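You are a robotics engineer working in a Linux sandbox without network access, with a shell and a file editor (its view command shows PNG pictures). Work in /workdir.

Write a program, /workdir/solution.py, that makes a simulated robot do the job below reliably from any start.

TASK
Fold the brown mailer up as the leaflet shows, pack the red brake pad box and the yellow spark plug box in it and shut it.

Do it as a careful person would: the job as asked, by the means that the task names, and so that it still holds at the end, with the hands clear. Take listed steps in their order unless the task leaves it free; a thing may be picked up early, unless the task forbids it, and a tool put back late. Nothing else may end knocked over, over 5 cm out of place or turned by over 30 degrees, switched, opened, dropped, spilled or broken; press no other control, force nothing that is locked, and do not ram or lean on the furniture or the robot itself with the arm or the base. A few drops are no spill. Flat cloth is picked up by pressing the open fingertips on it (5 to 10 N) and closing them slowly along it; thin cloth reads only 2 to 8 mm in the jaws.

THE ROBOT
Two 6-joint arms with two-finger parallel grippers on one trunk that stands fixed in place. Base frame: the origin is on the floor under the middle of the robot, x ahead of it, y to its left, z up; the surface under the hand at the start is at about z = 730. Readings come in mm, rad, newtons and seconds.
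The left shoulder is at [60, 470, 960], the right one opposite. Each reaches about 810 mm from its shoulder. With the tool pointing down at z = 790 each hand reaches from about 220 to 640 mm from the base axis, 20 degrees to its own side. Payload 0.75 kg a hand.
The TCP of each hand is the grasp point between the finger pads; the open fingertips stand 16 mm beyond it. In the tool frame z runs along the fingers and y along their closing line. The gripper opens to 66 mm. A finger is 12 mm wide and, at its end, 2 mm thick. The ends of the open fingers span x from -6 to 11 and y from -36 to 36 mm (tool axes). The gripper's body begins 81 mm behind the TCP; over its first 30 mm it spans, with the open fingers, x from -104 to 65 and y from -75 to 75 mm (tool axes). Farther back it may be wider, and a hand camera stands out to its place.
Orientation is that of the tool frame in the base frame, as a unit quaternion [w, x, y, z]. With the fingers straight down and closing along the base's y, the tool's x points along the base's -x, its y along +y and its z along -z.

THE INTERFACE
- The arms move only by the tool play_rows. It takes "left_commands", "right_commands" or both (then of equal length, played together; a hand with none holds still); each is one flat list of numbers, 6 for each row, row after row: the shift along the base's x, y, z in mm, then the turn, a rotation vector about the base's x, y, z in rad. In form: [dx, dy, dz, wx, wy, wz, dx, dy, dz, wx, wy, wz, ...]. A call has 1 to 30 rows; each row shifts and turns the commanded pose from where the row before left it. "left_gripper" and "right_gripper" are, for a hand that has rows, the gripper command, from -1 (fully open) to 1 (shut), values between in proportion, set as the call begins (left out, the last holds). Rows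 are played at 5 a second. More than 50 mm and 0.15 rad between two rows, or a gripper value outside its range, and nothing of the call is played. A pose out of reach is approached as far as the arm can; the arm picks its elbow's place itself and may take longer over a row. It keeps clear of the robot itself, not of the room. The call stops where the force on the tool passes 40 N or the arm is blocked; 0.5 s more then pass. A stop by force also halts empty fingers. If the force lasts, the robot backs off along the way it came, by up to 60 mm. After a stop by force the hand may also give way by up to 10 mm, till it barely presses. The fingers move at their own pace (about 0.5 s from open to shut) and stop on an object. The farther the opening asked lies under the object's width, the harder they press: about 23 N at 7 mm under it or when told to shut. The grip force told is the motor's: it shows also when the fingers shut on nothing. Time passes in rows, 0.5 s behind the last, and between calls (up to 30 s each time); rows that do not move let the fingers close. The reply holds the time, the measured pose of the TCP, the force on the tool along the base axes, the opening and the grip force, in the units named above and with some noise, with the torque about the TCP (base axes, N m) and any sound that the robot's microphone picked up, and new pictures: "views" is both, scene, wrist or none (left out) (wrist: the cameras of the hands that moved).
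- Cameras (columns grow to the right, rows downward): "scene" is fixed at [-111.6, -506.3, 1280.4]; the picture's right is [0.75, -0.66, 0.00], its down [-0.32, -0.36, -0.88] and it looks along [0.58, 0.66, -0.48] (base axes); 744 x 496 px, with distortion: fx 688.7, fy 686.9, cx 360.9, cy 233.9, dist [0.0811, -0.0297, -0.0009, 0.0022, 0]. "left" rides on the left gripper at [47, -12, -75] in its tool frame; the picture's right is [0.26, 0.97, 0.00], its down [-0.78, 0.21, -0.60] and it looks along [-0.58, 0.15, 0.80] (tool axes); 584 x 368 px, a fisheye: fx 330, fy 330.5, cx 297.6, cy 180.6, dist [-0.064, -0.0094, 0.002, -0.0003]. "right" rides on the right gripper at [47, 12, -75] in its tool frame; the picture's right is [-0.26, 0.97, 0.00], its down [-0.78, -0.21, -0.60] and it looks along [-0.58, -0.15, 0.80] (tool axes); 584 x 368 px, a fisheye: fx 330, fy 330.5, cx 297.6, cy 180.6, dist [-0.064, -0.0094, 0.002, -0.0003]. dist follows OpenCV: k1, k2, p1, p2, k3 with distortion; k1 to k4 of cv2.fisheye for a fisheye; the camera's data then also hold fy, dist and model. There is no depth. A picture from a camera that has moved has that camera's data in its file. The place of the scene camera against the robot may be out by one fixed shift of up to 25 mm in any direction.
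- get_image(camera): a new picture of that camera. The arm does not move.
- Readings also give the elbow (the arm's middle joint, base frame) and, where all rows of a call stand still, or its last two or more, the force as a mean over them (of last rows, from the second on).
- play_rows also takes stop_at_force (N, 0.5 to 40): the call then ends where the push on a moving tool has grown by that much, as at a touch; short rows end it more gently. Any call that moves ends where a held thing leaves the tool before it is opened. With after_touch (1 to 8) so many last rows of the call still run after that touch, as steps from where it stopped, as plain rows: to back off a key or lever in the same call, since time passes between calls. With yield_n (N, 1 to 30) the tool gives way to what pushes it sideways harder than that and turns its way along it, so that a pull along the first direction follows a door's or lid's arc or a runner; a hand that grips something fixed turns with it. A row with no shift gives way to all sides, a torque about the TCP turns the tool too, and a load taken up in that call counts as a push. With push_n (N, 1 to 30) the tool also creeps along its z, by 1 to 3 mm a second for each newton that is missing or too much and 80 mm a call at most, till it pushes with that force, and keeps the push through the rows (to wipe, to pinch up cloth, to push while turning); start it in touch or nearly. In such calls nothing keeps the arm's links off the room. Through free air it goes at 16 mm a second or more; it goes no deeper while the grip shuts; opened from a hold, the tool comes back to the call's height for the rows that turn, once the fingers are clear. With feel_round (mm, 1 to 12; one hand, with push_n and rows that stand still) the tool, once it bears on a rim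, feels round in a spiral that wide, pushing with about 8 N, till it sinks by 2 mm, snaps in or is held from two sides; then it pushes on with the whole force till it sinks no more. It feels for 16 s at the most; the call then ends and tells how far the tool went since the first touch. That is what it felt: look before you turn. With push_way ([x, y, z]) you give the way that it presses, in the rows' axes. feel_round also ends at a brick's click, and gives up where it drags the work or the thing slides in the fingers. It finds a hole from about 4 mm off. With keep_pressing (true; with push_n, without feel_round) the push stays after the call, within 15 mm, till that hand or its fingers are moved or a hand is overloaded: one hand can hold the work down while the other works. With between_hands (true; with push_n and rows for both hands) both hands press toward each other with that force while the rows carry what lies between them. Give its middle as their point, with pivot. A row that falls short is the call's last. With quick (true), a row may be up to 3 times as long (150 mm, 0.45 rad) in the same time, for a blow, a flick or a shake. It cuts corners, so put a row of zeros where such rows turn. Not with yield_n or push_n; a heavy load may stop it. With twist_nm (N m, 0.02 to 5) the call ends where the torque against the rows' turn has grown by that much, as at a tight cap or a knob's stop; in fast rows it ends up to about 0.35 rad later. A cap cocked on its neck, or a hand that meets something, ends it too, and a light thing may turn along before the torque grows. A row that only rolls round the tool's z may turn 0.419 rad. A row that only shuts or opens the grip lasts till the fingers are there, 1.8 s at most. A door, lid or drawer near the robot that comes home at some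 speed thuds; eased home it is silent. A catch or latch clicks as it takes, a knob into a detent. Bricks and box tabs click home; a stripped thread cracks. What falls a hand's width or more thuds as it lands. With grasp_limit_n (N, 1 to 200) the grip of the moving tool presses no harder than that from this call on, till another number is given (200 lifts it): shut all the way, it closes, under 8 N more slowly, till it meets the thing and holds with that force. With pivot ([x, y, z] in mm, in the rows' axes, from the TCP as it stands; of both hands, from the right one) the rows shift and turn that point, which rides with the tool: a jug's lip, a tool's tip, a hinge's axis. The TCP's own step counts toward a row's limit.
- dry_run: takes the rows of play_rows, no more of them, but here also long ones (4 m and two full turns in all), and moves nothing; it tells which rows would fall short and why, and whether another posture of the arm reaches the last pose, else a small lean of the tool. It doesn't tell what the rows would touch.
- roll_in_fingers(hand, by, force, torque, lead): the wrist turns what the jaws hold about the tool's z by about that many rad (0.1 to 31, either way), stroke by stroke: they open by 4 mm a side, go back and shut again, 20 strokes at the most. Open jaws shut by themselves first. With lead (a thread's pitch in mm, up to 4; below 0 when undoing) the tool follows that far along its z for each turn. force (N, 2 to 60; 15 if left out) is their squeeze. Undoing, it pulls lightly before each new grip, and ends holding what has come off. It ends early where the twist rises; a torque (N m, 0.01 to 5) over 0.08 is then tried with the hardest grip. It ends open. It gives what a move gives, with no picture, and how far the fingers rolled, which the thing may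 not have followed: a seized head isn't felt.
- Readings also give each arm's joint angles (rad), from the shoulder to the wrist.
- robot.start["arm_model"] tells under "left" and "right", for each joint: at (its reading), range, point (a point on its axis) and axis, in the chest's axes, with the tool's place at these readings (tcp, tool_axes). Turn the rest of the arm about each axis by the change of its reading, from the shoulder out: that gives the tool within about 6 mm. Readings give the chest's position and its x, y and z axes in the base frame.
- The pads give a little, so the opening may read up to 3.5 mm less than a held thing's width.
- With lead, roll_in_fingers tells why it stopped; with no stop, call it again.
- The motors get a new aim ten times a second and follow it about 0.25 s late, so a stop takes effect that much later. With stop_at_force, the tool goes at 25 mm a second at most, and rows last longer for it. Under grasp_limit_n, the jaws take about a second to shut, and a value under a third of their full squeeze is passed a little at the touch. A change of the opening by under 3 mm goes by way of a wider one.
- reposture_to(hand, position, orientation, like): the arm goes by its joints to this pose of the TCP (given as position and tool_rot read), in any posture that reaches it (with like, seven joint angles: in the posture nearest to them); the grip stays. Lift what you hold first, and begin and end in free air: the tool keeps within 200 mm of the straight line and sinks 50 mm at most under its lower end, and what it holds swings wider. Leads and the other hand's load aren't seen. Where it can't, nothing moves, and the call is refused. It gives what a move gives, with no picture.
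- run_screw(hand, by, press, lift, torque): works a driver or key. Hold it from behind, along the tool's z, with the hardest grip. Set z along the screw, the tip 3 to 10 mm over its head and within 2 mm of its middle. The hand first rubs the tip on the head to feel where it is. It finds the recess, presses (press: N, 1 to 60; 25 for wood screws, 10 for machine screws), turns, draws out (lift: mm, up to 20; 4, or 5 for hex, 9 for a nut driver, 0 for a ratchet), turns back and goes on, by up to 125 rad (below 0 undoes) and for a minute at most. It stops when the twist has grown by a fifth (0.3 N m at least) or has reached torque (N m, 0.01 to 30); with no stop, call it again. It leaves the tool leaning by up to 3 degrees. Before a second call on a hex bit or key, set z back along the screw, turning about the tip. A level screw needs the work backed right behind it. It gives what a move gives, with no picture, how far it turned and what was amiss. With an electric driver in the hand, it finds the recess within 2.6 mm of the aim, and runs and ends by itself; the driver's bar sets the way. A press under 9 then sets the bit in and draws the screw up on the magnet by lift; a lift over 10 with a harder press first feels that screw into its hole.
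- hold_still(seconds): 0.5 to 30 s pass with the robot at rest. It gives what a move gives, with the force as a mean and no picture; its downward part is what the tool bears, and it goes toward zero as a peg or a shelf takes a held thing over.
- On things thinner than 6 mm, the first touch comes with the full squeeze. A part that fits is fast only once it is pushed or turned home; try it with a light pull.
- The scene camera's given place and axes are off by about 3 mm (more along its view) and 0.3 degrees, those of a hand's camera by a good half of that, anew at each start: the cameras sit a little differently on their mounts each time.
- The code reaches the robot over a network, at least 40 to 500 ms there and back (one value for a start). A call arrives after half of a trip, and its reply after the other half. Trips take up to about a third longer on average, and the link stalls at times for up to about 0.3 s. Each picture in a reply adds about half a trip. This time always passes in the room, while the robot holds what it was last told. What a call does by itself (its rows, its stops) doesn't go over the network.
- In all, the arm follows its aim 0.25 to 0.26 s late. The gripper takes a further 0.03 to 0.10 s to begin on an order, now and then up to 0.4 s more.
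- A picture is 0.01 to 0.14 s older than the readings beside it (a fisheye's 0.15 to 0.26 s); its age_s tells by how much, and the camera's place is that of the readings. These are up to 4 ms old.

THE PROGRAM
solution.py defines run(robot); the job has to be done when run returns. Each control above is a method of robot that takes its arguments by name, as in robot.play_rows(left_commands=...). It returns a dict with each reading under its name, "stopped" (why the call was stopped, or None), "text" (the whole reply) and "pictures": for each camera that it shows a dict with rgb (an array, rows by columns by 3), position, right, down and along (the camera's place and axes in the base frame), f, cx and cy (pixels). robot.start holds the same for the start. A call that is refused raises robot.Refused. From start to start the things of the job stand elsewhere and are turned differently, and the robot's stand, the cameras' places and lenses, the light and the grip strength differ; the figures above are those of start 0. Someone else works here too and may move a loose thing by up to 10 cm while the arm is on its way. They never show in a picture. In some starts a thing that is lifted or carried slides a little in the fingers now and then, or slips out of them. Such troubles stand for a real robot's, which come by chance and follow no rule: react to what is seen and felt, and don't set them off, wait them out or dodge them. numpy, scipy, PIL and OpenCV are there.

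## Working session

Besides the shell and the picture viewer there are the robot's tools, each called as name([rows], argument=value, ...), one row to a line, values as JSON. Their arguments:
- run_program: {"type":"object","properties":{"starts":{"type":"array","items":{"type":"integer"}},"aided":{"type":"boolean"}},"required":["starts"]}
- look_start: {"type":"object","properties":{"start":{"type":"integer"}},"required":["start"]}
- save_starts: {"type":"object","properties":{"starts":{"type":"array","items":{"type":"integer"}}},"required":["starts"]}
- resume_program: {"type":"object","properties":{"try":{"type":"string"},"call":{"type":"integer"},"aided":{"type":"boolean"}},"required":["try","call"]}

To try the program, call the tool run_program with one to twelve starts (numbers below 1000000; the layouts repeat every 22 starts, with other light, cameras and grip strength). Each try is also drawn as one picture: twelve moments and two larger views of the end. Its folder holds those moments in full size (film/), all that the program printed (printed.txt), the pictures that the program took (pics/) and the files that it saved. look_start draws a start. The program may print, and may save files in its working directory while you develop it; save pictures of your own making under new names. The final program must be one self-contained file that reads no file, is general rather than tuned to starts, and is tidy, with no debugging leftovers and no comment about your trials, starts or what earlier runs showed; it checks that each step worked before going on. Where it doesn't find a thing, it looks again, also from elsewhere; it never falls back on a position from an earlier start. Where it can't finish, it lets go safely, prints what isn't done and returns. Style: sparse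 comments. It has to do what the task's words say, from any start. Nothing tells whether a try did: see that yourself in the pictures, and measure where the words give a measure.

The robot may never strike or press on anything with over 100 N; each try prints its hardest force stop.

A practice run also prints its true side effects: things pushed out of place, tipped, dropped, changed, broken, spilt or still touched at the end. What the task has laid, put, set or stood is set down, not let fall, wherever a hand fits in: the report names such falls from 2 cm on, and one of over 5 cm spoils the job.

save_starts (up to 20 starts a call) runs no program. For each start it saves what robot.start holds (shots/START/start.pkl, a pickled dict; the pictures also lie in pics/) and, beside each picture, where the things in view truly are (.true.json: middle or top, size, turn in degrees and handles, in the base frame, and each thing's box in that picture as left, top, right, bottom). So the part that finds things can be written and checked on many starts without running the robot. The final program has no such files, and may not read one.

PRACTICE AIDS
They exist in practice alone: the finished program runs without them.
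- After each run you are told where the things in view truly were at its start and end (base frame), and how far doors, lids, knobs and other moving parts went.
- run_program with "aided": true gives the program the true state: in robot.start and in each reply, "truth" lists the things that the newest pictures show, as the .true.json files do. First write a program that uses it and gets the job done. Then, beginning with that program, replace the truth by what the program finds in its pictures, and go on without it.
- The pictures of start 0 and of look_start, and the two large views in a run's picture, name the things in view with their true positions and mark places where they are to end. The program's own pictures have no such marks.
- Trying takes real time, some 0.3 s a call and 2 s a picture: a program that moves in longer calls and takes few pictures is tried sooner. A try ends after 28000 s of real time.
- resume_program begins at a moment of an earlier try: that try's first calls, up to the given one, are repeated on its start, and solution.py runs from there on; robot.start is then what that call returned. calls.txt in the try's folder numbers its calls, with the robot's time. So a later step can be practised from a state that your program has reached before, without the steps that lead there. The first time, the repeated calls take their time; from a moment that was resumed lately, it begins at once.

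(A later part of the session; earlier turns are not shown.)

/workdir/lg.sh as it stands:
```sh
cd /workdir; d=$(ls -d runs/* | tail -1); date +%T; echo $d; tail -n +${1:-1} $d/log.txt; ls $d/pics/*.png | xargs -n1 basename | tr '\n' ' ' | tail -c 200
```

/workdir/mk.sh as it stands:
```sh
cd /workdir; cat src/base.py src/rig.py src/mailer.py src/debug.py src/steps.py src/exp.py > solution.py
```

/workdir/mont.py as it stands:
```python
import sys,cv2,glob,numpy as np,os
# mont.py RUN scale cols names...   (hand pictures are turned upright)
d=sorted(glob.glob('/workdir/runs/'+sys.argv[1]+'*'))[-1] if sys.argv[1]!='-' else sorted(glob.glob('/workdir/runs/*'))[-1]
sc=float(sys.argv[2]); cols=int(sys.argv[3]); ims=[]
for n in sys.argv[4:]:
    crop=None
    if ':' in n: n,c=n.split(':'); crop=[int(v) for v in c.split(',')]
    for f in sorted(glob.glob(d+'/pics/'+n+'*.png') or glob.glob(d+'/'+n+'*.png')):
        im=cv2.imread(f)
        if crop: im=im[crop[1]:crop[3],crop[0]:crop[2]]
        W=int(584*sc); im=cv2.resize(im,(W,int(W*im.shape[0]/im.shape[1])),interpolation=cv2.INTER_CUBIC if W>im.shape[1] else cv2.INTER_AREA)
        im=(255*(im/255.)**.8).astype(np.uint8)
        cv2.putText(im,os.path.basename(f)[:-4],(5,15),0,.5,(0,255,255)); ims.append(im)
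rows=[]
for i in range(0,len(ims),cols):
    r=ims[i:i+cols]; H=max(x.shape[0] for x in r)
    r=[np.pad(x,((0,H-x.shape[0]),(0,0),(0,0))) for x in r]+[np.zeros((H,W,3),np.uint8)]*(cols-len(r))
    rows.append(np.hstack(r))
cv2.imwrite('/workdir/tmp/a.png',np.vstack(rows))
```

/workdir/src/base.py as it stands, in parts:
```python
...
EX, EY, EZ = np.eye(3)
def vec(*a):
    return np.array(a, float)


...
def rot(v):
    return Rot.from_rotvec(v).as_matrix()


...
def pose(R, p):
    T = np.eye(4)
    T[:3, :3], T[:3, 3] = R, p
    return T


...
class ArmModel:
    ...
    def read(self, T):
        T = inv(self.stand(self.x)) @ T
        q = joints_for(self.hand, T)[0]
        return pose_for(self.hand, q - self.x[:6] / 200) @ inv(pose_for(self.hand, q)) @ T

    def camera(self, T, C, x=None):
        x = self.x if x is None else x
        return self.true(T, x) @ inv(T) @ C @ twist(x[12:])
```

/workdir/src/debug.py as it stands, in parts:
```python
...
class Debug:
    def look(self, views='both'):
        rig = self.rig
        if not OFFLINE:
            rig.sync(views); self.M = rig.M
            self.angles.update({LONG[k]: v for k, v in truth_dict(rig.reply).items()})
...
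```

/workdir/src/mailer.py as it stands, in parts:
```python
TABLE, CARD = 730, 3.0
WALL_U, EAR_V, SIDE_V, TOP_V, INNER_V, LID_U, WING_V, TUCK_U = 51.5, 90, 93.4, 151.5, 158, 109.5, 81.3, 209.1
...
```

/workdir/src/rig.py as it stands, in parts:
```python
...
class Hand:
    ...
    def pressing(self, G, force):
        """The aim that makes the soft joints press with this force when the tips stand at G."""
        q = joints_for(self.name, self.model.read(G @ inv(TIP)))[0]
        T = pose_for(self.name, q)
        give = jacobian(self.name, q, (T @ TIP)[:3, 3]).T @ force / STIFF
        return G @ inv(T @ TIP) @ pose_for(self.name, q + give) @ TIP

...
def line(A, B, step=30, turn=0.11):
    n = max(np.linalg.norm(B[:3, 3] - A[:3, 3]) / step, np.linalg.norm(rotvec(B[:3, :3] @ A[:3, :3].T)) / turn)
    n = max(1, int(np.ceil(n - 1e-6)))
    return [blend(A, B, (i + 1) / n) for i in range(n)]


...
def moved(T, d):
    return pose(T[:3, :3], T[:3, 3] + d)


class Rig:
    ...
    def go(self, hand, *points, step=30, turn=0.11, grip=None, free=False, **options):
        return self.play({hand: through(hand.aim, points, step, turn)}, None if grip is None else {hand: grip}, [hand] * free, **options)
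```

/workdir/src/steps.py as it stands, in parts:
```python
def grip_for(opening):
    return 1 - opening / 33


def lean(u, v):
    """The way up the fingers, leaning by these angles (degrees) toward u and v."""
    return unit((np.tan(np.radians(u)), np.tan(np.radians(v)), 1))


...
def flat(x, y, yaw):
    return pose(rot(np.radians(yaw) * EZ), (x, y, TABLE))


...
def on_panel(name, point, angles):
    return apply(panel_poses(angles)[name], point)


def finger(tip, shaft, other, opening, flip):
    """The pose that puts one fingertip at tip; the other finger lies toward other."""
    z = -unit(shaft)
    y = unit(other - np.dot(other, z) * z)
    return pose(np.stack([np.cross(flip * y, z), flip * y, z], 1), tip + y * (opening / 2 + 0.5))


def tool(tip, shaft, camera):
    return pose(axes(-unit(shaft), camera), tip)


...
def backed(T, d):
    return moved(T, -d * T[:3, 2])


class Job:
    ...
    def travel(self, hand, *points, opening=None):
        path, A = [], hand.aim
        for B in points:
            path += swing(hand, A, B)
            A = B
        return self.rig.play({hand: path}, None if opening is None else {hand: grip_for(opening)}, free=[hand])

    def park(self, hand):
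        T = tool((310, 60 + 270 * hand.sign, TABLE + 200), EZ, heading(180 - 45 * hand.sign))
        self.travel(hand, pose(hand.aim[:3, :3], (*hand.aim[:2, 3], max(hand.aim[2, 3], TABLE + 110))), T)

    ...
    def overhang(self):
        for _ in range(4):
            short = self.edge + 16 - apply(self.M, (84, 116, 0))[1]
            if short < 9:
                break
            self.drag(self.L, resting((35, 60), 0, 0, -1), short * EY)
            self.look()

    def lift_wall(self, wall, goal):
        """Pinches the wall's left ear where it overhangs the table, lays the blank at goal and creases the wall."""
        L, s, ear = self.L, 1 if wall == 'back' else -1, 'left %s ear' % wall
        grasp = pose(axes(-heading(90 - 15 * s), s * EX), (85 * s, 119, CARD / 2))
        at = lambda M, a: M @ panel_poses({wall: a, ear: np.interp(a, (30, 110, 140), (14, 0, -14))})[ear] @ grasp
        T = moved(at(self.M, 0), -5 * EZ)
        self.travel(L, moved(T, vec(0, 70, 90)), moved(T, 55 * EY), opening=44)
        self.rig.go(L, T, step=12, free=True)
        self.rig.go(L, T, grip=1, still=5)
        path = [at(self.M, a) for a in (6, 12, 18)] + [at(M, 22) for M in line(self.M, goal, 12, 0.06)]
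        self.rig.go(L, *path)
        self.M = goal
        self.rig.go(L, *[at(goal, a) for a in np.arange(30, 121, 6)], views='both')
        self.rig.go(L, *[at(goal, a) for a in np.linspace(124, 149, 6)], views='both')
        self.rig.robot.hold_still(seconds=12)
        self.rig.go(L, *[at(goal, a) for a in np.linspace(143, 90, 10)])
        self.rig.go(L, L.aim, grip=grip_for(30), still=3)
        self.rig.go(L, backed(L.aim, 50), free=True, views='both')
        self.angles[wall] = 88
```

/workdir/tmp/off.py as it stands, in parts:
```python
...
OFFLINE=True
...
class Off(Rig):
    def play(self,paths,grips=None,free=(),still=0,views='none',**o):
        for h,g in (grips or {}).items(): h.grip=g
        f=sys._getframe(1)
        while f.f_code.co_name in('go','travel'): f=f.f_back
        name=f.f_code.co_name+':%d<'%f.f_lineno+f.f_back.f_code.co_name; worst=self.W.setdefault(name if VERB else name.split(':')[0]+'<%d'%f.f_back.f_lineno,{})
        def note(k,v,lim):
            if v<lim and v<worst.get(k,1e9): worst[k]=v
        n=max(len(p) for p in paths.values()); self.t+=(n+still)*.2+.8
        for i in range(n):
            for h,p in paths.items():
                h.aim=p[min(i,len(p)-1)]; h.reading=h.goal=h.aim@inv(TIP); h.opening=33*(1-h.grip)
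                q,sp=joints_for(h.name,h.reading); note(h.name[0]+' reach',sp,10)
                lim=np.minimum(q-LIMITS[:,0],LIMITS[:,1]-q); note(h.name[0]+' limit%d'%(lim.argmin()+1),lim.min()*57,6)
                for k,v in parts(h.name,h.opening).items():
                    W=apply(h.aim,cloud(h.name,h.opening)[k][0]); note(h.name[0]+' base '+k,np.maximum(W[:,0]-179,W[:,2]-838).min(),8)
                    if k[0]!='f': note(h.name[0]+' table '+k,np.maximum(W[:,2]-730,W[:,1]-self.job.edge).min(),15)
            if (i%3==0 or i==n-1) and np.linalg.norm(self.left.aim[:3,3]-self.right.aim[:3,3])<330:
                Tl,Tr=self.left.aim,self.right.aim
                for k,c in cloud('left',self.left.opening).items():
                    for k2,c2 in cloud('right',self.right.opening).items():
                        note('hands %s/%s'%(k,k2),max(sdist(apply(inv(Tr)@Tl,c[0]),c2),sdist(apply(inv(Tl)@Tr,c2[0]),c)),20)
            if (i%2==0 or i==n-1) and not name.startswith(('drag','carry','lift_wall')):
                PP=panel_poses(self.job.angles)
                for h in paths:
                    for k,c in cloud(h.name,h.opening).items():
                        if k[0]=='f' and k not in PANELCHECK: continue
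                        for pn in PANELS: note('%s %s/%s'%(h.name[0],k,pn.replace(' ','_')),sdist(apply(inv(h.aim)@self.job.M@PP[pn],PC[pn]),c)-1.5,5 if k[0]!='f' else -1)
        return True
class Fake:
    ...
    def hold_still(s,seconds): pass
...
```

```bash
cd /workdir
python3 - <<'E'
s=open('/workdir/src/steps.py').read()
s=s.replace("np.interp(a, (30, 110, 140), (14, 0, -14))","np.interp(a, (30, 110, 150), (14, 0, -18))").replace("np.linspace(124, 149, 6)","np.linspace(124, 158, 8)").replace("np.linspace(143, 90, 10)","np.linspace(152, 91, 11)")
s+='''
    def hold(self, hand, tilt, w=40):
        """Pinches the front wall from above, leaning to the hand's own side."""
        s = hand.sign
        hand.grasp = tool((-WALL_U, s * w, 38), lean(0, s * tilt), s * EY)
        T = self.M @ hand.grasp
        self.travel(hand, moved(backed(T, 60), 60 * EZ), backed(T, 45), opening=36)
        self.rig.go(hand, T, step=10, free=True)
        self.rig.go(hand, T, grip=1, still=5)

    def let_go(self, hand):
        self.rig.go(hand, hand.aim, grip=grip_for(24), still=3)
        self.rig.go(hand, backed(hand.aim, 50), moved(backed(hand.aim, 70), 50 * EZ), free=True)

    def carry(self, hand, goal):
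        self.rig.go(hand, *[moved(M @ hand.grasp, 2 * EZ) for M in line(self.M, goal, 12, 0.05)], goal @ hand.grasp)
        self.M = goal

    def fold_ear(self, hand, wall):
        s, k = hand.sign, 1 if wall == 'back' else -1

        def at(a, rho=30, z=34):
            c, n = np.cos(np.radians(a)), np.sin(np.radians(a))
            tip = (k * (WALL_U - rho * n + 7 * c), s * (EAR_V + rho * c + 7 * n), z)
            return self.M @ tool(tip, lean(-k * np.interp(a, (20, 120), (-10, 25)), s * 54), -EX)
        first = at(-25, 38)
        self.travel(hand, moved(backed(first, 60), 30 * EZ), backed(first, 40), opening=0)
        self.rig.go(hand, first, step=15, free=True)
        self.rig.go(hand, *[at(a) for a in np.linspace(-10, 140, 13)], views='both')
        self.rig.robot.hold_still(seconds=8)
        self.angles['%s %s ear' % (hand.name, wall)] = 80
        self.rig.go(hand, *[at(a) for a in (120, 100, 80)], backed(at(70), 70), free=True)

    def fold_side(self, hand, holder, goal):
        s, side = hand.sign, hand.name

        def at(w, z, tilt, opening=0):
            return finger(vec(-3, s * w, z), lean(-15, s * tilt), s * EY, opening, s)

        def under(a, tilt, rho=102):
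            c, n = np.cos(np.radians(a)), np.sin(np.radians(a))
            return at(SIDE_V + rho * c + 3 * n, CARD / 2 + rho * n - 3 * c, tilt)

        def over(b, tilt, opening=0, rho=36):
            c, n = np.cos(np.radians(b)), np.sin(np.radians(b))
            return at(91 - rho * n + 5 * c, 61 + rho * c + 4 * n, tilt, opening)

        def tilted(a):
            R, p = rot(np.radians(a) * s * EX), vec(0, -s * 95, 0)
            return self.M @ pose(R, p - R @ p + a / 3 * EZ)

        def both(frames, poses, **options):
            return self.rig.play({holder: [M @ holder.grasp for M in frames], hand: [M @ T for M, T in zip(frames, poses)]}, **options)
        self.rig.go(holder, *[tilted(a) @ holder.grasp for a in np.linspace(2, 13, 6)])
        first = tilted(13) @ under(-18, 58, 112)
        self.travel(hand, moved(first, self.M[:3, :3] @ (0, s * 45, 80)), moved(first, self.M[:3, :3] @ (0, s * 35, 10)), opening=0)
        self.rig.go(hand, first, step=12, free=True, views='both')
        t = np.linspace(0, 1, 9)[1:]
        both([tilted(13 - 13 * x) for x in t], [under(-18 + 48 * x, 58 - 13 * x, 112 - 10 * x) for x in t], views='both')
        self.rig.go(hand, *[self.M @ under(a, 45) for a in np.linspace(36, 90, 10)], views='both')
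        self.angles[side + ' outer'] = 90
        frames = line(self.M, goal, 12, 0.05)
        both(frames, [under(90, 45)] * len(frames))
        self.M = goal
        self.rig.go(hand, *[self.M @ over(b, 45 - b / 3) for b in np.linspace(10, 70, 7)], views='both')
        self.angles.update({side + ' top': 45, side + ' inner': 45})
        self.rig.go(hand, self.M @ over(72, 21, 22), self.M @ over(75, 20, 46), grip=grip_for(46), still=2)
        for b, tilt, opening in ((95, 18, 46), (115, 10, 42), (135, 4, 34), (155, 0, 24)):
            self.rig.go(hand, self.M @ over(b, tilt, opening), step=5, grip=grip_for(opening), views='both')
        self.angles.update({side + ' top': 90, side + ' inner': 90})
        self.rig.go(hand, self.M @ at(85, 26, 0, 9), step=4, grip=1, still=5, views='both')
        self.rig.go(hand, hand.aim, grip=grip_for(26), still=3)
        self.rig.go(hand, backed(hand.aim, 90), free=True, views='both')
'''
open('/workdir/src/steps.py','w').write(s)
E
cat > src/exp.py <<'E'


START, STATE = 4, ('030_start4', 15)
def script(j):
    L, R = j.L, j.R
    j.edge = 303
    goal = flat(392, j.edge - 102, 0)
    if OFFLINE: j.park(R); j.overhang()
    j.lift_wall('back', goal)
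    j.look()
    j.lift_wall('front', j.M)
    j.look()
    j.hold(R, 45, 60)
    j.carry(R, flat(380, 140, 0))
    j.fold_ear(L, 'front')
    j.fold_ear(L, 'back')
    j.look()
    j.let_go(R)
    j.park(R)
    j.hold(L, 30)
    j.fold_ear(R, 'front')
    j.fold_ear(R, 'back')
    j.look()
    j.fold_side(R, L, flat(370, 30, 0))
    j.look()
E
sh mk.sh; python3 tmp/off.py 4 v
```

```text
fold_ear:533<script [l d405/left_wing 4] [r d405/right_wing 4]
fold_side:569<script [hands d405/rail 14] [r d405/tuck 3]
fold_side:573<script [r d405/tuck -18] [hands d405/rail 19] [r d405/lid 0]
fold_side:575<script [r d405/lid -3] [r d405/tuck -15] [r d405/right_wing 2]
fold_side:576<script [r d405/lid -3] [r d405/tuck -11] [r d405/right_wing 2]
fold_side:577<script [hands d405/rail 4] [r d405/tuck -10]
time 158
```

```bash
cd /workdir && sed -i 's/s \* EY, opening, s)/s * EY, opening, -s)/' src/steps.py && sh mk.sh; python3 tmp/off.py 4 v
```

```text
fold_ear:533<script [l d405/left_wing 4] [r d405/right_wing 4]
fold_side:569<script [r limit6 -4] [hands d405/rail 14]
fold_side:573<script [hands d405/rail 19]
fold_side:577<script [hands d405/rail 4]
time 162
```

```bash
cd /workdir && sed -n '569p;573p;577p' solution.py | cut -c1-110; sed -i "s/q,sp=joints_for(h.name,h.reading); note/q,sp=joints_for(h.name,h.reading); ('q' in PANELCHECK and i==len(p)-1) and print(name,h.name[0],np.degrees(q).round()); note/" tmp/off.py; python3 tmp/off.py 4 q | tail -52 | awk 'NR%2==1'
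```

```text
        self.rig.go(hand, *[self.M @ over(b, 45 - b / 3) for b in np.linspace(10, 70, 7)], views='both')
            self.rig.go(hand, self.M @ over(b, tilt, opening), step=5, grip=grip_for(opening), views='both')
        self.rig.go(hand, backed(hand.aim, 90), free=True, views='both')
lift_wall:498<script l [-11.  49. 122.  73.  77.  40.]
lift_wall:501<script l [-11.  48. 125.  73.  77.   8.]
lift_wall:503<script l [-20.  46. 122.  64.  80.  12.]
hold:512<script r [ 59.  56.  65.  52.  28. -71.]
carry:520<script r [ 56.  46.  86.  72.  25. -95.]
fold_ear:532<script l [  9.  30. 145. 102.  53. -88.]
fold_ear:536<script l [ -1.  27. 128.  67.  61. -57.]
fold_ear:532<script l [  5.  43. 102.  66.  63. -46.]
fold_ear:536<script l [ -1.  27. 126.  75.  57. -61.]
let_go:517<script r [ 52.  29.  97.  59.  30. -84.]
hold:511<script l [  31.   15.  129.   54.   32. -104.]
hold:513<script l [  34.   23.  126.   64.   27. -113.]
fold_ear:532<script r [ 54.  40. 110. 131.  31. -67.]
fold_ear:536<script r [ 41.  37. 103.  89.  42. -35.]
fold_ear:532<script r [ 37.  57.  70.  72.  48. -16.]
fold_ear:536<script r [ 40.  38. 102.  96.  35. -41.]
fold_side:560<script r [ 38.  32. 118. 103.  28. 113.]
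both:557<fold_side l [  34.   23.  126.   64.   27. -113.]
fold_side:564<script r [ 53.  35.  94.  66.  17. 169.]
both:557<fold_side r [ 44.  23. 117.  94.  22. 132.]
fold_side:571<script r [  54.   30.  100.   -0.   25. -128.]
fold_side:573<script r [  57.   36.   92.  -12.   36. -115.]
fold_side:573<script r [  59.   41.   85.  -18.   47. -110.]
fold_side:576<script r [  59.   41.   87.  -18.   46. -109.]
fold_ear<592 [l d405/left_wing 4]
fold_side<601 [r limit6 -4] [hands d405/rail 4]
```

```bash
cd /workdir && python3 - <<'E'
s=open('/workdir/src/steps.py').read()
s=s.replace("lean(-15, s * tilt), s * EY, opening, -s)","lean(-np.interp(tilt, (15, 45), (28, 5)), s * tilt), s * EY, opening, s)")
s=s.replace("s * 54), -EX)","s * 57), -EX)")
open('/workdir/src/steps.py','w').write(s)
s=open('/workdir/tmp/off.py').read()
s=s.replace("lim.min()*57,6)","lim.min()*57,6); note(h.name[0]+' wrist',q[4]*57,15)")
open('/workdir/tmp/off.py','w').write(s)
E
cat >> src/exp.py <<'E'
    if not OFFLINE: return
    j.let_go(L)
    j.park(L)
    j.hold(R, 30, 35)
    j.fold_side(L, R, j.M)
E
sh mk.sh; python3 tmp/off.py 4 v | while read l; do echo "$l"; n=$(echo $l | sed -n 's/^[a-z_]*:\([0-9]*\).*/\1/p'); [ -n "$n" ] && sed -n "${n}p" solution.py | cut -c1-100; done
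```

```text
fold_ear:533<script [l d405/left_wing 3] [r table rail 13] [r d405/right_wing 3]
        self.rig.go(hand, *[at(a) for a in np.linspace(-10, 140, 13)], views='both')
fold_ear:536<script [r table rail 13]
        self.rig.go(hand, *[at(a) for a in (120, 100, 80)], backed(at(70), 70), free=True)
let_go:516<script [hands d405/rail 4]
        self.rig.go(hand, hand.aim, grip=grip_for(24), still=3)
let_go:517<script [hands d405/rail 17]
        self.rig.go(hand, backed(hand.aim, 50), moved(backed(hand.aim, 70), 50 * EZ), free=True)
fold_side:569<script [hands d405/rail 12] [l wrist 13] [hands rail/d405 7]
        self.rig.go(hand, *[self.M @ over(b, 45 - b / 3) for b in np.linspace(10, 70, 7)], views='bo
fold_side:571<script [l wrist 13] [hands rail/d405 16]
        self.rig.go(hand, self.M @ over(72, 21, 22), self.M @ over(75, 20, 46), grip=grip_for(46), s
fold_side:573<script [r d405/tuck 2] [hands d405/rail 18] [l wrist 13] [hands rail/d405 15] [l d405/tuck 2]
            self.rig.go(hand, self.M @ over(b, tilt, opening), step=5, grip=grip_for(opening), views
fold_side:575<script [r d405/tuck 2] [l d405/tuck 2]
        self.rig.go(hand, self.M @ at(85, 26, 0, 9), step=4, grip=1, still=5, views='both')
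fold_side:576<script [r d405/tuck 2] [l d405/tuck 2]
        self.rig.go(hand, hand.aim, grip=grip_for(26), still=3)
fold_side:577<script [hands d405/rail 4] [hands rail/d405 0]
        self.rig.go(hand, backed(hand.aim, 90), free=True, views='both')
time 198
```

```bash
cd /workdir && sed -i 's/j.hold(L, 30)/j.hold(L, 40, 45)/; s/j.hold(R, 30, 35)/j.hold(R, 40, 35)/' src/exp.py && sed -i 's/self.rig.go(hand, backed(hand.aim, 90), free=True, views=.both.)/self.rig.go(hand, backed(hand.aim, 45), moved(backed(hand.aim, 70), s * 60 * EY), free=True, views="both")/' src/steps.py && sh mk.sh && python3 tmp/off.py 4
```

```text
fold_ear<592 [l d405/left_wing 3]
fold_ear<598 [r table rail 13] [r d405/right_wing 3]
fold_side<601 [r d405/tuck 2]
both<567 [l eye/front 2]
fold_side<607 [l wrist 13] [l d405/tuck 2]
time 200
```

resume_program(try="030_start4", call=15, aided=true)

```text
start 4: the program ran to its end; ended at 242 s after 70 calls; force stops 0; side effects: mailer front is still touched; picture: runs/032_start4/film.png
truly, at the start (base frame, mm): brown mailer middle [306.0, 24.0, 731.0], turned -98.0 degrees; red brake pad box middle [545.0, -137.0, 741.0], turned 14.0 degrees; brown mailer inside top [310.0, 24.0, 733.0], turned -98.0 degrees; yellow spark plug box middle [524.0, -251.0, 741.0], turned 76.0 degrees; round orange lens middle [405.0, -300.0, 754.0], turned -90.0 degrees; round orange lens middle [305.0, -300.0, 754.0], turned -90.0 degrees; chrome reflector bowl middle [370.0, -385.0, 741.0], turned -90.0 degrees; blue jet kit box middle [324.0, -230.0, 739.0], turned -90.0 degrees; large white bulb middle [280.0, -417.0, 757.0], turned -90.0 degrees; brown mailer left outer wall middle [324.0, 146.0, 731.0], turned to -0.0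 degrees (shut 90.0, open 0.0); brown mailer left back ear middle [400.0, 124.0, 731.0], turned to 0.0 degrees (shut 90.0, open 0.0); brown mailer back wall middle [386.0, 13.0, 731.0], turned to -0.0 degrees (shut 90.0, open 0.0); black lamp housing middle [485.0, -435.0, 744.0], turned -90.0 degrees; brown mailer left wall top middle [328.0, 178.0, 731.0], turned to -0.0 degrees (shut 90.0, open 0.0); red reflector button middle [360.0, -457.0, 737.0], turned -90.0 degrees; brown mailer left front ear middle [244.0, 147.0, 731.0], turned to -0.0 degrees (shut 90.0, open 0.0)
truly, at the end (base frame, mm): brown mailer middle [372.0, 29.0, 732.0], turned -90.0 degrees; red brake pad box middle [545.0, -137.0, 741.0], turned 14.0 degrees; brown mailer inside top [376.0, 29.0, 733.0], turned -90.0 degrees; yellow spark plug box middle [524.0, -251.0, 741.0], turned 76.0 degrees; brown mailer front wall middle [320.0, 29.0, 760.0], turned to 90.0 degrees (shut 90.0, open 0.0); brown mailer left front ear middle [329.0, 140.0, 760.0], turned to 21.1 degrees (shut 90.0, open 0.0); brown mailer right front ear middle [339.0, -72.0, 759.0], turned to 60.4 degrees (shut 90.0, open 0.0); brown mailer right inner wall middle [371.0, -151.0, 752.0], turned to -0.5 degrees (shut 90.0, open 0.0); brown mailer left outer wall middle [372.0, 151.0, 732.0], turned to 0.8 degrees (shut 90.0, open 0.0); brown mailer right wall top middle [371.0, -126.0, 734.0], turned to 34.9 degrees (shut 90.0, open 0.0); brown mailer right outer wall middle [371.0, -94.0, 732.0], turned to 0.3 degrees (shut 90.0, open 0.0); brown mailer left wall top middle [372.0, 184.0, 733.0], turned to 1.2 degrees (shut 90.0, open 0.0); brown mailer back wall middle [436.0, 28.0, 758.0], turned to 64.0 degrees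 (shut 90.0, open 0.0); brown mailer left back ear middle [436.0, 141.0, 757.0], turned to -0.8 degrees (shut 90.0, open 0.0); brown mailer right back ear middle [431.0, -84.0, 758.0], turned to 11.2 degrees (shut 90.0, open 0.0); blue jet kit box middle [324.0, -230.0, 739.0], turned -90.0 degrees
truly, parts that move: brown mailer left outer wall turns from 90 (shut) to 0 (open) degrees: -0 at the start, -3 to 2.8 on the way, 0.8 at the end; brown mailer left back ear turns from 90 (shut) to 0 (open) degrees: 0 at the start, -15.4 to 13.1 on the way, -0.8 at the end; brown mailer back wall turns from 90 (shut) to 0 (open) degrees: -0 at the start, -0 to 142.1 on the way, 64 at the end; brown mailer left wall top turns from 90 (shut) to 0 (open) degrees: -0 at the start, -1.6 to 3 on the way, 1.2 at the end; brown mailer left front ear turns from 90 (shut) to 0 (open) degrees: -0 at the start, -13.2 to 41.1 on the way, 21.1 at the end; brown mailer front wall turns from 90 (shut) to 0 (open) degrees: 0.1 at the start, -0 to 141.2 on the way, 90 at the end; brown mailer left lid wing turns from 90 (shut) to 0 (open) degrees: 0.1 at the start, -1.5 to 0.3 on the way, -1.4 at the end; brown mailer lid turns from 90 (shut) to 0 (open) degrees: -0 at the start, -0.6 to 1.1 on the way, -0.6 at the end
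```

```bash
cd /workdir && sh lg.sh 5
```

```text
19:40:05
runs/032_start4
20 lift_wall l [ 35.9 112.8 32.9] d[ 2 -1 1] F[ 3 1 -6] o2 g33  M394,206,732 0 t0 B=117 F=1 lbe=-4
21 lift_wall l [ 28.4 112.6 28.2] d[6 0 6] F[ 5 1 11] o5 g33  M394,206,732 0 t1 B=139 lbe=-12 li=-1 lid=1 lo=-3 lt=-2
22 hold_still l [ 27.8 112.9 26. ] d[5 1 4] F[3 1 8] o4 g33  M394,206,734 0 t2 B=142 lbe=-15 lo=-2
23 lift_wall l [ 49.4 115.4 37. ] d[ 1 -1 2] F[-5 -1 4] o2 g33  M394,203,743 0 t6 B=89 lbe=2
24 lift_wall l [ 48.6 115.8 36.9] d[ 1 -1 2] F[-5 -1 2] o30 g0  M395,203,732 0 t0 B=83 lbe=-2
25 lift_wall l [ 45.9 165.9 47.3] d[ 1 1 -1] F[-2 -1 -6] o30 g0  
26 look l [ 44.2 163.8 48.3] d[ 0 -1 0] F[ 6 3 -9] o30 g0  
27 lift_wall l [-84.2 172.3 4.3] d[ 0 -1 1] F[-2 -2 6] o44 g0  
28 lift_wall l [-84.4 118. 3.4] d[1 0 0] F[4 2 0] o44 g0  
29 lift_wall l [-84.3 117.9 6.3] d[ 0 -1 3] F[5 1 7] o2 g33  M395,203,732 1 t0 B=82 F=-0 lfe=11
30 lift_wall l [-80.9 117.8 22.5] d[2 0 2] F[-5 0 -3] o2 g32  M397,203,734 0 t3 B=81 F=16 lfe=13
31 lift_wall l [-40.8 118.5 33.8] d[ 1 -1 2] F[ 5 0 -7] o2 g33  M398,202,733 0 t2 F=116 lfe=-4
32 lift_wall l [-34.2 118. 26.6] d[ 0 -1 4] F[-7 0 12] o5 g33  M402,201,731 -1 t0 F=139 lfe=-12
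33 hold_still l [-33.1 117.7 26. ] d[ 1 -2 4] F[-4 1 10] o5 g33  M403,201,732 0 t0 F=141
34 lift_wall l [-51.1 120.5 34.2] d[ 0 0 -1] F[ 4 0 -9] o2 g33  M398,202,743 1 t6 B=78 F=89 lfe=4 li=1 lo=1 lt=1
35 lift_wall l [-50.1 121.7 34.4] d[ 0 0 -1] F[ 4 0 -8] o30 g0  M400,202,731 2 t0 F=84 lfe=1
36 lift_wall l [-44.9 170.1 45.9] d[ 1 0 -2] F[-4 -2 -7] o30 g0  
37 look l [-47.8 169.6 49. ] d[-2 0 1] F[ 3 1 -9] o30 g0  
38 hold r [-52.5 -89. 73.1] d[-1 3 3] F[-6 -9 3] o36 g0  rbe=-4 rfe=-1
39 hold r [-52.5 -62. 37.9] d[-1 -2 0] F[ -8 -11 6] o36 g0  
40 hold r [-52.2 -60.2 38.9] d[1 1 1] F[ -9 -11 4] o2 g33  M402,203,732 2 t0 B=78 F=90
41 carry r [-51.8 -59.8 38.3] d[1 4 0] F[1 2 3] o2 g33  M381,144,732 0 t0
42 fold_ear l [-81.2 150. 56.6] d[-3 -1 1] F[-3 0 6] o0 g26  
43 fold_ear l [-73.1 117.9 35.3] d[1 0 1] F[-4 1 4] o0 g26  
44 fold_ear l [-58.6 91.1 32. ] d[ 4 16 -2] F[ 3 9 -5] o0 g26  M404,128,732 -8 t0 B=76 F=91 lfe=41
45 hold_still l [-58.7 90.7 32.3] d[ 4 15 -2] F[ 1 8 -5] o0 g25 | r [-51.4 -60.1 38.3] d[17 -2 0] F[-1 -5 7] o2 g33  M405,127,732 -8 t0
46 fold_ear l [-46.7 169.4 70.5] d[ 1 0 -2] F[ 6 0 -8] o0 g26  M397,134,731 -3 t0 F=90 lfe=21
47 fold_ear l [ 52. 162.8 59.1] d[ 0 -1 3] F[-7 1 4] o0 g26  
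48 fold_ear l [ 52.4 131.4 34.7] d[2 1 1] F[-6 1 5] o0 g26  M396,134,731 -3 t0 lbe=-3
49 fold_ear l [ 6.6 79.7 32.1] d[-1 3 -2] F[-4 3 5] o0 g25  M396,135,731 -3 t0 B=82 lbe=-1 lfe=23
50 hold_still l [ 8.4 78.6 32.1] d[ 0 2 -2] F[-2 2 5] o0 g25 | r [-51.7 -59.7 38.1] d[13 -2 0] F[3 2 4] o2 g33  M395,135,731 -2 t0 lfe=24
51 fold_ear l [ -4.5 171.9 67.4] d[-3 2 -5] F[ 1 -1 -8] o0 g26  lfe=21
52 look l [ -0.6 168.7 74.1] d[ 1 -2 2] F[-1 0 -7] o0 g26  
53 let_go r [-60.8 -56.1 37.3] d[ 3 2 -1] F[0 1 2] o24 g0  F=84
54 let_go r [ -61.1 -107.2 133.7] d[ 0 -1 -4] F[ 5 8 -5] o24 g0  M394,134,731 -2 t0 F=83
55 park r [ -68. -343.7 198.7] d[ 3 3 -1] F[ 7 8 -1] o24 g0  
56 hold l [-49.2 74. 73.6] d[ 1 -1 1] F[2 0 3] o36 g0  
57 hold l [-49.9 45.7 38. ] d[ 0 -1 0] F[-6 3 5] o36 g0  
58 hold l [-53.1 45.1 37.7] d[ 1 -1 0] F[ 7 -3 0] o2 g32  M397,134,732 -3 t0 B=80 F=90
59 fold_ear r [ -82. -157. 58.8] d[-3 -2 3] F[-3 -6 5] o0 g26  
60 fold_ear r [ -74.3 -120.3 34.6] d[1 1 1] F[-4 -7 5] o0 g25  
61 fold_ear r [-30. -81.1 34.6] d[ 7 -5 1] F[ -8 -11 4] o0 g25  M403,141,732 -1 t0 B=79 rfe=126
62 hold_still l [-53.1 44.8 38.1] d[3 3 0] F[2 1 0] o2 g33 | r [-27.1 -77.7 34.7] d[ 6 -2 1] F[-3 -7 4] o0 g25  M401,139,732 -2 t0 rfe=128
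63 fold_ear r [ -22.5 -166.2 70.5] d[ 1 0 -2] F[ 6 6 -7] o0 g25  M398,136,732 -2 t0 rfe=75
64 fold_ear r [ 73.1 -154.8 59.5] d[-2 1 4] F[-8 -6 4] o0 g26  
65 fold_ear r [ 74.7 -126.6 35.5] d[ 5 -3 1] F[-8 -9 7] o0 g25  M398,137,732 -2 t0 B=77 rbe=-6
66 fold_ear r [ 53.3 -94.5 34.4] d[ 30 -18 0] F[ -3 -17 8] o0 g25  M399,140,733 -3 t1 B=102 lid=-0 lw=-1 rbe=24 ro=-3 rt=2 rw=10
67 hold_still l [-52.6 45.5 38.3] d[3 7 0] F[0 6 0] o2 g33 | r [ 53.1 -94.3 34.6] d[ 31 -16 1] F[ -1 -13 6] o0 g25  M400,141,733 -2 t1
68 fold_ear r [ 24.8 -160.2 64.5] d[-2 3 -7] F[ 6 7 -7] o0 g25  M393,133,733 -4 t1 B=83 rbe=10 ro=-2 rw=-1
69 look l [-53. 45.6 38.9] d[-2 0 1] F[-1 0 0] o2 g33  M393,133,733 -3 t1
70 fold_side l [-52.7 48.9 54.3] d[ 1 -2 2] F[ 2 -1 6] o2 g33  M395,136,757 -3 t10 lo=3 lt=3
71 fold_side r [ -8. -239.9 45.8] d[-3 -1 1] F[-5 -6 4] o0 g25  M395,136,757 -3 t11
72 fold_side r [ -2.3 -205.5 35.9] d[2 0 1] F[-6 -6 5] o0 g25  M395,136,757 -3 t10
73 both l [-52.5 46. 39.7] d[2 1 2] F[-1 1 -5] o2 g33 | r [ -3.8 -184.9 47.8] d[ 0 -2 -2] F[-5 -7 2] o0 g25  M396,132,737 -4 t3 B=66 F=91 lo=2 lt=1 rbe=12 ri=14 ro=7 rt=30
74 fold_side r [ -8.1 -96.4 105.7] d[-1 0 3] F[-7 -8 3] o0 g25  M397,132,737 -3 t3 B=62 F=90 lo=3 ri=-0 ro=-1 rt=35
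75 both l [-52.5 46. 39.7] d[1 1 2] F[-6 5 5] o2 g33 | r [ -4.9 -95.7 103.3] d[0 1 0] F[ 6 7 -7] o0 g25  M372,30,736 0 t3
76 fold_side r [ -7.4 -57.9 78.2] d[-2 1 1] F[-3 -8 2] o0 g25  M372,29,736 0 t3
77 fold_side r [ -4.7 -78.8 67.2] d[-2 0 0] F[ 5 10 -4] o46 g0  M373,29,736 0 t3
78 fold_side r [ -0.6 -76.2 58.7] d[1 0 3] F[-2 -8 4] o46 g0  M372,29,735 0 t2 F=90
79 fold_side r [ -0.4 -75.9 49.8] d[1 0 3] F[-2 -9 4] o42 g0  M371,28,733 -1 t1 lo=1
80 fold_side r [ -1. -77.5 42.7] d[2 1 5] F[-2 -9 5] o34 g0  M371,29,732 0 t0 B=63 rfe=73 ro=0
81 fold_side r [ 1.3 -80.3 39.3] d[5 2 9] F[-1 -7 8] o24 g0  M370,29,732 0 t0 F=92 rfe=74
82 fold_side r [ -2.4 -88. 29.8] d[2 1 4] F[ 4 10 -3] o0 g26  M371,29,732 0 t0 F=90 rfe=49
83 fold_side r [ -2.7 -88.2 29.7] d[1 1 4] F[ 3 5 -2] o26 g0  rfe=41
84 fold_side r [ -37.4 -148.4 88.4] d[-1 0 1] F[ 3 10 -4] o26 g0  M372,29,732 0 t0 rfe=60
85 look l [-52.7 44.6 38.1] d[ 1 -2 0] F[-2 1 1] o2 g33  
.png 099_right.png 099_scene.png 100_right.png 100_scene.png 101_right.png 101_scene.png 102_right.png 102_scene.png 103_right.png 103_scene.png 105_right.png 105_scene.png 106_left.png 106_scene.png 
```

```bash
cd /workdir && python3 mont.py - 0.8 4 05[4-9]_left 05[4-9]_scene 08[0-4]_right 08[0-4]_scene; ls runs/032_start4/pics/*.png | xargs -n1 basename | tr '\n' ' '
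```

```text
021_left.png 021_scene.png 028_left.png 028_scene.png 029_left.png 029_scene.png 035_left.png 035_scene.png 036_left.png 036_scene.png 042_left.png 042_scene.png 043_left.png 043_scene.png 049_left.png 049_scene.png 050_left.png 050_scene.png 059_left.png 059_scene.png 065_left.png 065_scene.png 069_left.png 069_scene.png 080_right.png 080_scene.png 086_right.png 086_scene.png 090_left.png 090_scene.png 093_right.png 093_scene.png 094_left.png 094_right.png 094_scene.png 095_right.png 095_scene.png 097_right.png 097_scene.png 099_right.png 099_scene.png 100_right.png 100_scene.png 101_right.png 101_scene.png 102_right.png 102_scene.png 103_right.png 103_scene.png 105_right.png 105_scene.png 106_left.png 106_scene.png 
```

View /workdir/tmp/a.png

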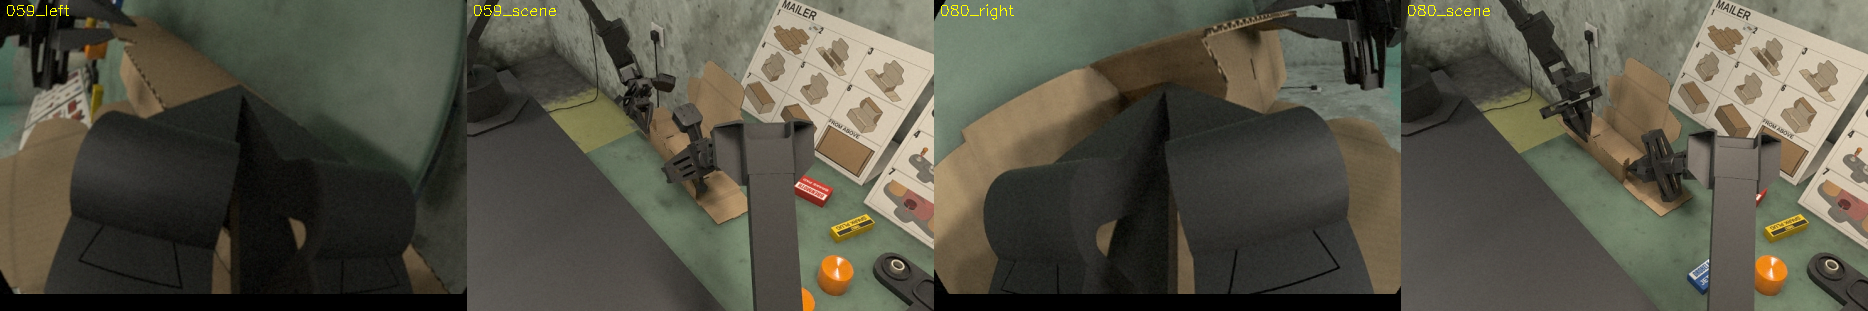

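```bash
cd /workdir
python3 - <<'E'
s=open('/workdir/src/steps.py').read()
s=s.replace("np.linspace(124, 158, 8)","np.linspace(124, 151, 7)").replace("np.linspace(152, 91, 11)","np.linspace(145, 90, 10)")
a=s.index('    def let_go(');b=s.index('    def fold_side(')
s=s[:a]+'''    def bear(self, hand, force=9):
        T = self.M @ hand.grasp
        self.rig.go(hand, hand.pressing(T, -force * EZ), step=3)

    def let_go(self, hand):
        self.bear(hand, 0)
        self.rig.go(hand, hand.aim, grip=grip_for(24), still=3)
        self.rig.go(hand, backed(hand.aim, 50), moved(backed(hand.aim, 70), 50 * EZ), free=True)

    def carry(self, hand, goal):
        self.rig.go(hand, *[moved(M @ hand.grasp, 2 * EZ) for M in line(self.M, goal, 12, 0.05)], goal @ hand.grasp)
        self.M = goal

    def fold_ear(self, hand, wall):
        s, k, ear = hand.sign, 1 if wall == 'back' else -1, '%s %s ear' % (hand.name, wall)

        def at(a, rho=37, off=5):
            tip = on_panel(ear, (k * (WALL_U + 27), s * (EAR_V + rho), -off), {wall: 87 - 3 * k, ear: a})
            return self.M @ tool(tip, lean(-k * np.interp(a, (20, 120), (-10, 15 + 12 * k)), s * 54), k * EX + EY * s * (k - 1) * 0)
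        first = at(0, 35, 22)
        self.travel(hand, moved(backed(first, 60), 30 * EZ), backed(first, 40), opening=0)
        self.rig.go(hand, first, step=15, free=True)
        self.rig.go(hand, *[at(a) for a in np.linspace(0, 140, 13)], views='both')
        self.rig.robot.hold_still(seconds=8)
        self.angles[ear] = 80
        self.rig.go(hand, *[at(a) for a in (120, 100, 80)], backed(at(70), 70), free=True)

'''+s[b:]
s=s.replace(" + EY * s * (k - 1) * 0","")
s=s.replace("        self.rig.go(hand, *[self.M @ under(a, 45) for a in np.linspace(36, 90, 10)]","        self.bear(holder)\n        self.rig.go(hand, *[self.M @ under(a, 45) for a in np.linspace(36, 90, 10)]")
s=s.replace("        frames = line(self.M, goal, 12, 0.05)\n","        self.bear(holder, 0)\n        frames = line(self.M, goal, 12, 0.05)\n").replace("        self.M = goal\n        self.rig.go(hand, *[self.M @ over(b, 45","        self.M = goal\n        self.bear(holder)\n        self.rig.go(hand, *[self.M @ over(b, 45")
open('/workdir/src/steps.py','w').write(s)
E
cat > src/exp.py <<'E'


START, STATE = 4, ('032_start4', 40)
def script(j):
    L, R = j.L, j.R
    j.edge = 303
    goal = flat(392, j.edge - 102, 0)
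    if OFFLINE:
        j.park(R); j.overhang()
        j.lift_wall('back', goal)
        j.lift_wall('front', j.M)
        j.angles['back'] = 84
        j.hold(R, 45, 60)
    j.carry(R, flat(380, 125, 0))
    j.bear(R)
    j.look()
    j.fold_ear(L, 'front')
    j.fold_ear(L, 'back')
    j.look()
    j.let_go(R)
    j.park(R)
    j.hold(L, 40, 45)
    j.carry(L, flat(380, 140, 0))
    j.bear(L)
    j.look()
    j.fold_ear(R, 'front')
    j.fold_ear(R, 'back')
    j.look()
    j.fold_side(R, L, flat(370, 30, 0))
    j.look()
E
sh mk.sh; python3 tmp/off.py 4
```

```text
fold_ear<610 [r d405/right_wing 4]
both<573 [l eye/front 2]
time 190
```

```bash
cd /workdir && sed -i 's/(-10, 15 + 12 \* k))/(-10, 10 + 17 * k))/; s/\*\[at(a) for a in np.linspace(0, 140, 13)\]/*[at(a, 37 - 5 * ramp(a, 90, 140)) for a in np.linspace(0, 140, 13)]/' src/steps.py && sh mk.sh; python3 tmp/off.py 4
```

```text
fold_ear<602 [l table rail 14]
fold_ear<611 [r table rail 14]
both<573 [l eye/front 2]
time 190
```

resume_program(try="032_start4", call=40, aided=true)

```text
start 4: the program ran to its end; ended at 280 s after 55 calls; force stops 0; side effects: mailer front is still touched; picture: runs/033_start4/film.png
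truly, at the start (base frame, mm): brown mailer middle [306.0, 24.0, 731.0], turned -98.0 degrees; red brake pad box middle [545.0, -137.0, 741.0], turned 14.0 degrees; brown mailer inside top [310.0, 24.0, 733.0], turned -98.0 degrees; yellow spark plug box middle [524.0, -251.0, 741.0], turned 76.0 degrees; round orange lens middle [405.0, -300.0, 754.0], turned -90.0 degrees; round orange lens middle [305.0, -300.0, 754.0], turned -90.0 degrees; chrome reflector bowl middle [370.0, -385.0, 741.0], turned -90.0 degrees; blue jet kit box middle [324.0, -230.0, 739.0], turned -90.0 degrees; large white bulb middle [280.0, -417.0, 757.0], turned -90.0 degrees; brown mailer left outer wall middle [324.0, 146.0, 731.0], turned to -0.0 degrees (shut 90.0, open 0.0); brown mailer left back ear middle [400.0, 124.0, 731.0], turned to 0.0 degrees (shut 90.0, open 0.0); brown mailer back wall middle [386.0, 13.0, 731.0], turned to -0.0 degrees (shut 90.0, open 0.0); black lamp housing middle [485.0, -435.0, 744.0], turned -90.0 degrees; brown mailer left wall top middle [328.0, 178.0, 731.0], turned to -0.0 degrees (shut 90.0, open 0.0); red reflector button middle [360.0, -457.0, 737.0], turned -90.0 degrees; brown mailer left front ear middle [244.0, 147.0, 731.0], turned to -0.0 degrees (shut 90.0, open 0.0)
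truly, at the end (base frame, mm): brown mailer middle [371.0, 32.0, 732.0], turned -92.0 degrees; red brake pad box middle [545.0, -137.0, 741.0], turned 14.0 degrees; brown mailer inside top [375.0, 32.0, 733.0], turned -92.0 degrees; yellow spark plug box middle [524.0, -251.0, 741.0], turned 76.0 degrees; brown mailer front wall middle [318.0, 34.0, 760.0], turned to 88.3 degrees (shut 90.0, open 0.0); brown mailer left front ear middle [343.0, 127.0, 760.0], turned to 78.8 degrees (shut 90.0, open 0.0); brown mailer right wall top middle [367.0, -98.0, 780.0], turned to 38.1 degrees (shut 90.0, open 0.0); brown mailer right inner wall middle [368.0, -73.0, 797.0], turned to 62.9 degrees (shut 90.0, open 0.0); brown mailer right front ear middle [338.0, -59.0, 760.0], turned to 84.8 degrees (shut 90.0, open 0.0); brown mailer right outer wall middle [368.0, -80.0, 754.0], turned to 50.3 degrees (shut 90.0, open 0.0); brown mailer left back ear middle [412.0, 125.0, 765.0], turned to 80.9 degrees (shut 90.0, open 0.0); brown mailer left outer wall middle [374.0, 155.0, 732.0], turned to 0.8 degrees (shut 90.0, open 0.0); brown mailer back wall middle [431.0, 31.0, 759.0], turned to 72.1 degrees (shut 90.0, open 0.0); brown mailer left wall top middle [375.0, 187.0, 732.0], turned to 0.8 degrees (shut 90.0, open 0.0); brown mailer right lid wing middle [453.0, -73.0, 835.0], turned to 0.0 degrees (shut 90.0, open 0.0); blue jet kit box middle [324.0, -230.0, 739.0], turned -90.0 degrees
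truly, parts that move: brown mailer left outer wall turns from 90 (shut) to 0 (open) degrees: -0 at the start, -3 to 10.5 on the way, 0.8 at the end; brown mailer left back ear turns from 90 (shut) to 0 (open) degrees: 0 at the start, -15.4 to 137.3 on the way, 80.9 at the end; brown mailer back wall turns from 90 (shut) to 0 (open) degrees: -0 at the start, -0 to 142.1 on the way, 72.1 at the end; brown mailer left wall top turns from 90 (shut) to 0 (open) degrees: -0 at the start, -1.6 to 1.1 on the way, 0.8 at the end; brown mailer left front ear turns from 90 (shut) to 0 (open) degrees: -0 at the start, -13.2 to 133.5 on the way, 78.8 at the end; brown mailer front wall turns from 90 (shut) to 0 (open) degrees: 0.1 at the start, -0 to 141.2 on the way, 88.3 at the end; brown mailer left lid wing turns from 90 (shut) to 0 (open) degrees: 0.1 at the start, 0.1 to 0.3 on the way, 0.3 at the end; brown mailer lid turns from 90 (shut) to 0 (open) degrees: -0 at the start, -0 to 1.1 on the way, 0.3 at the end
```

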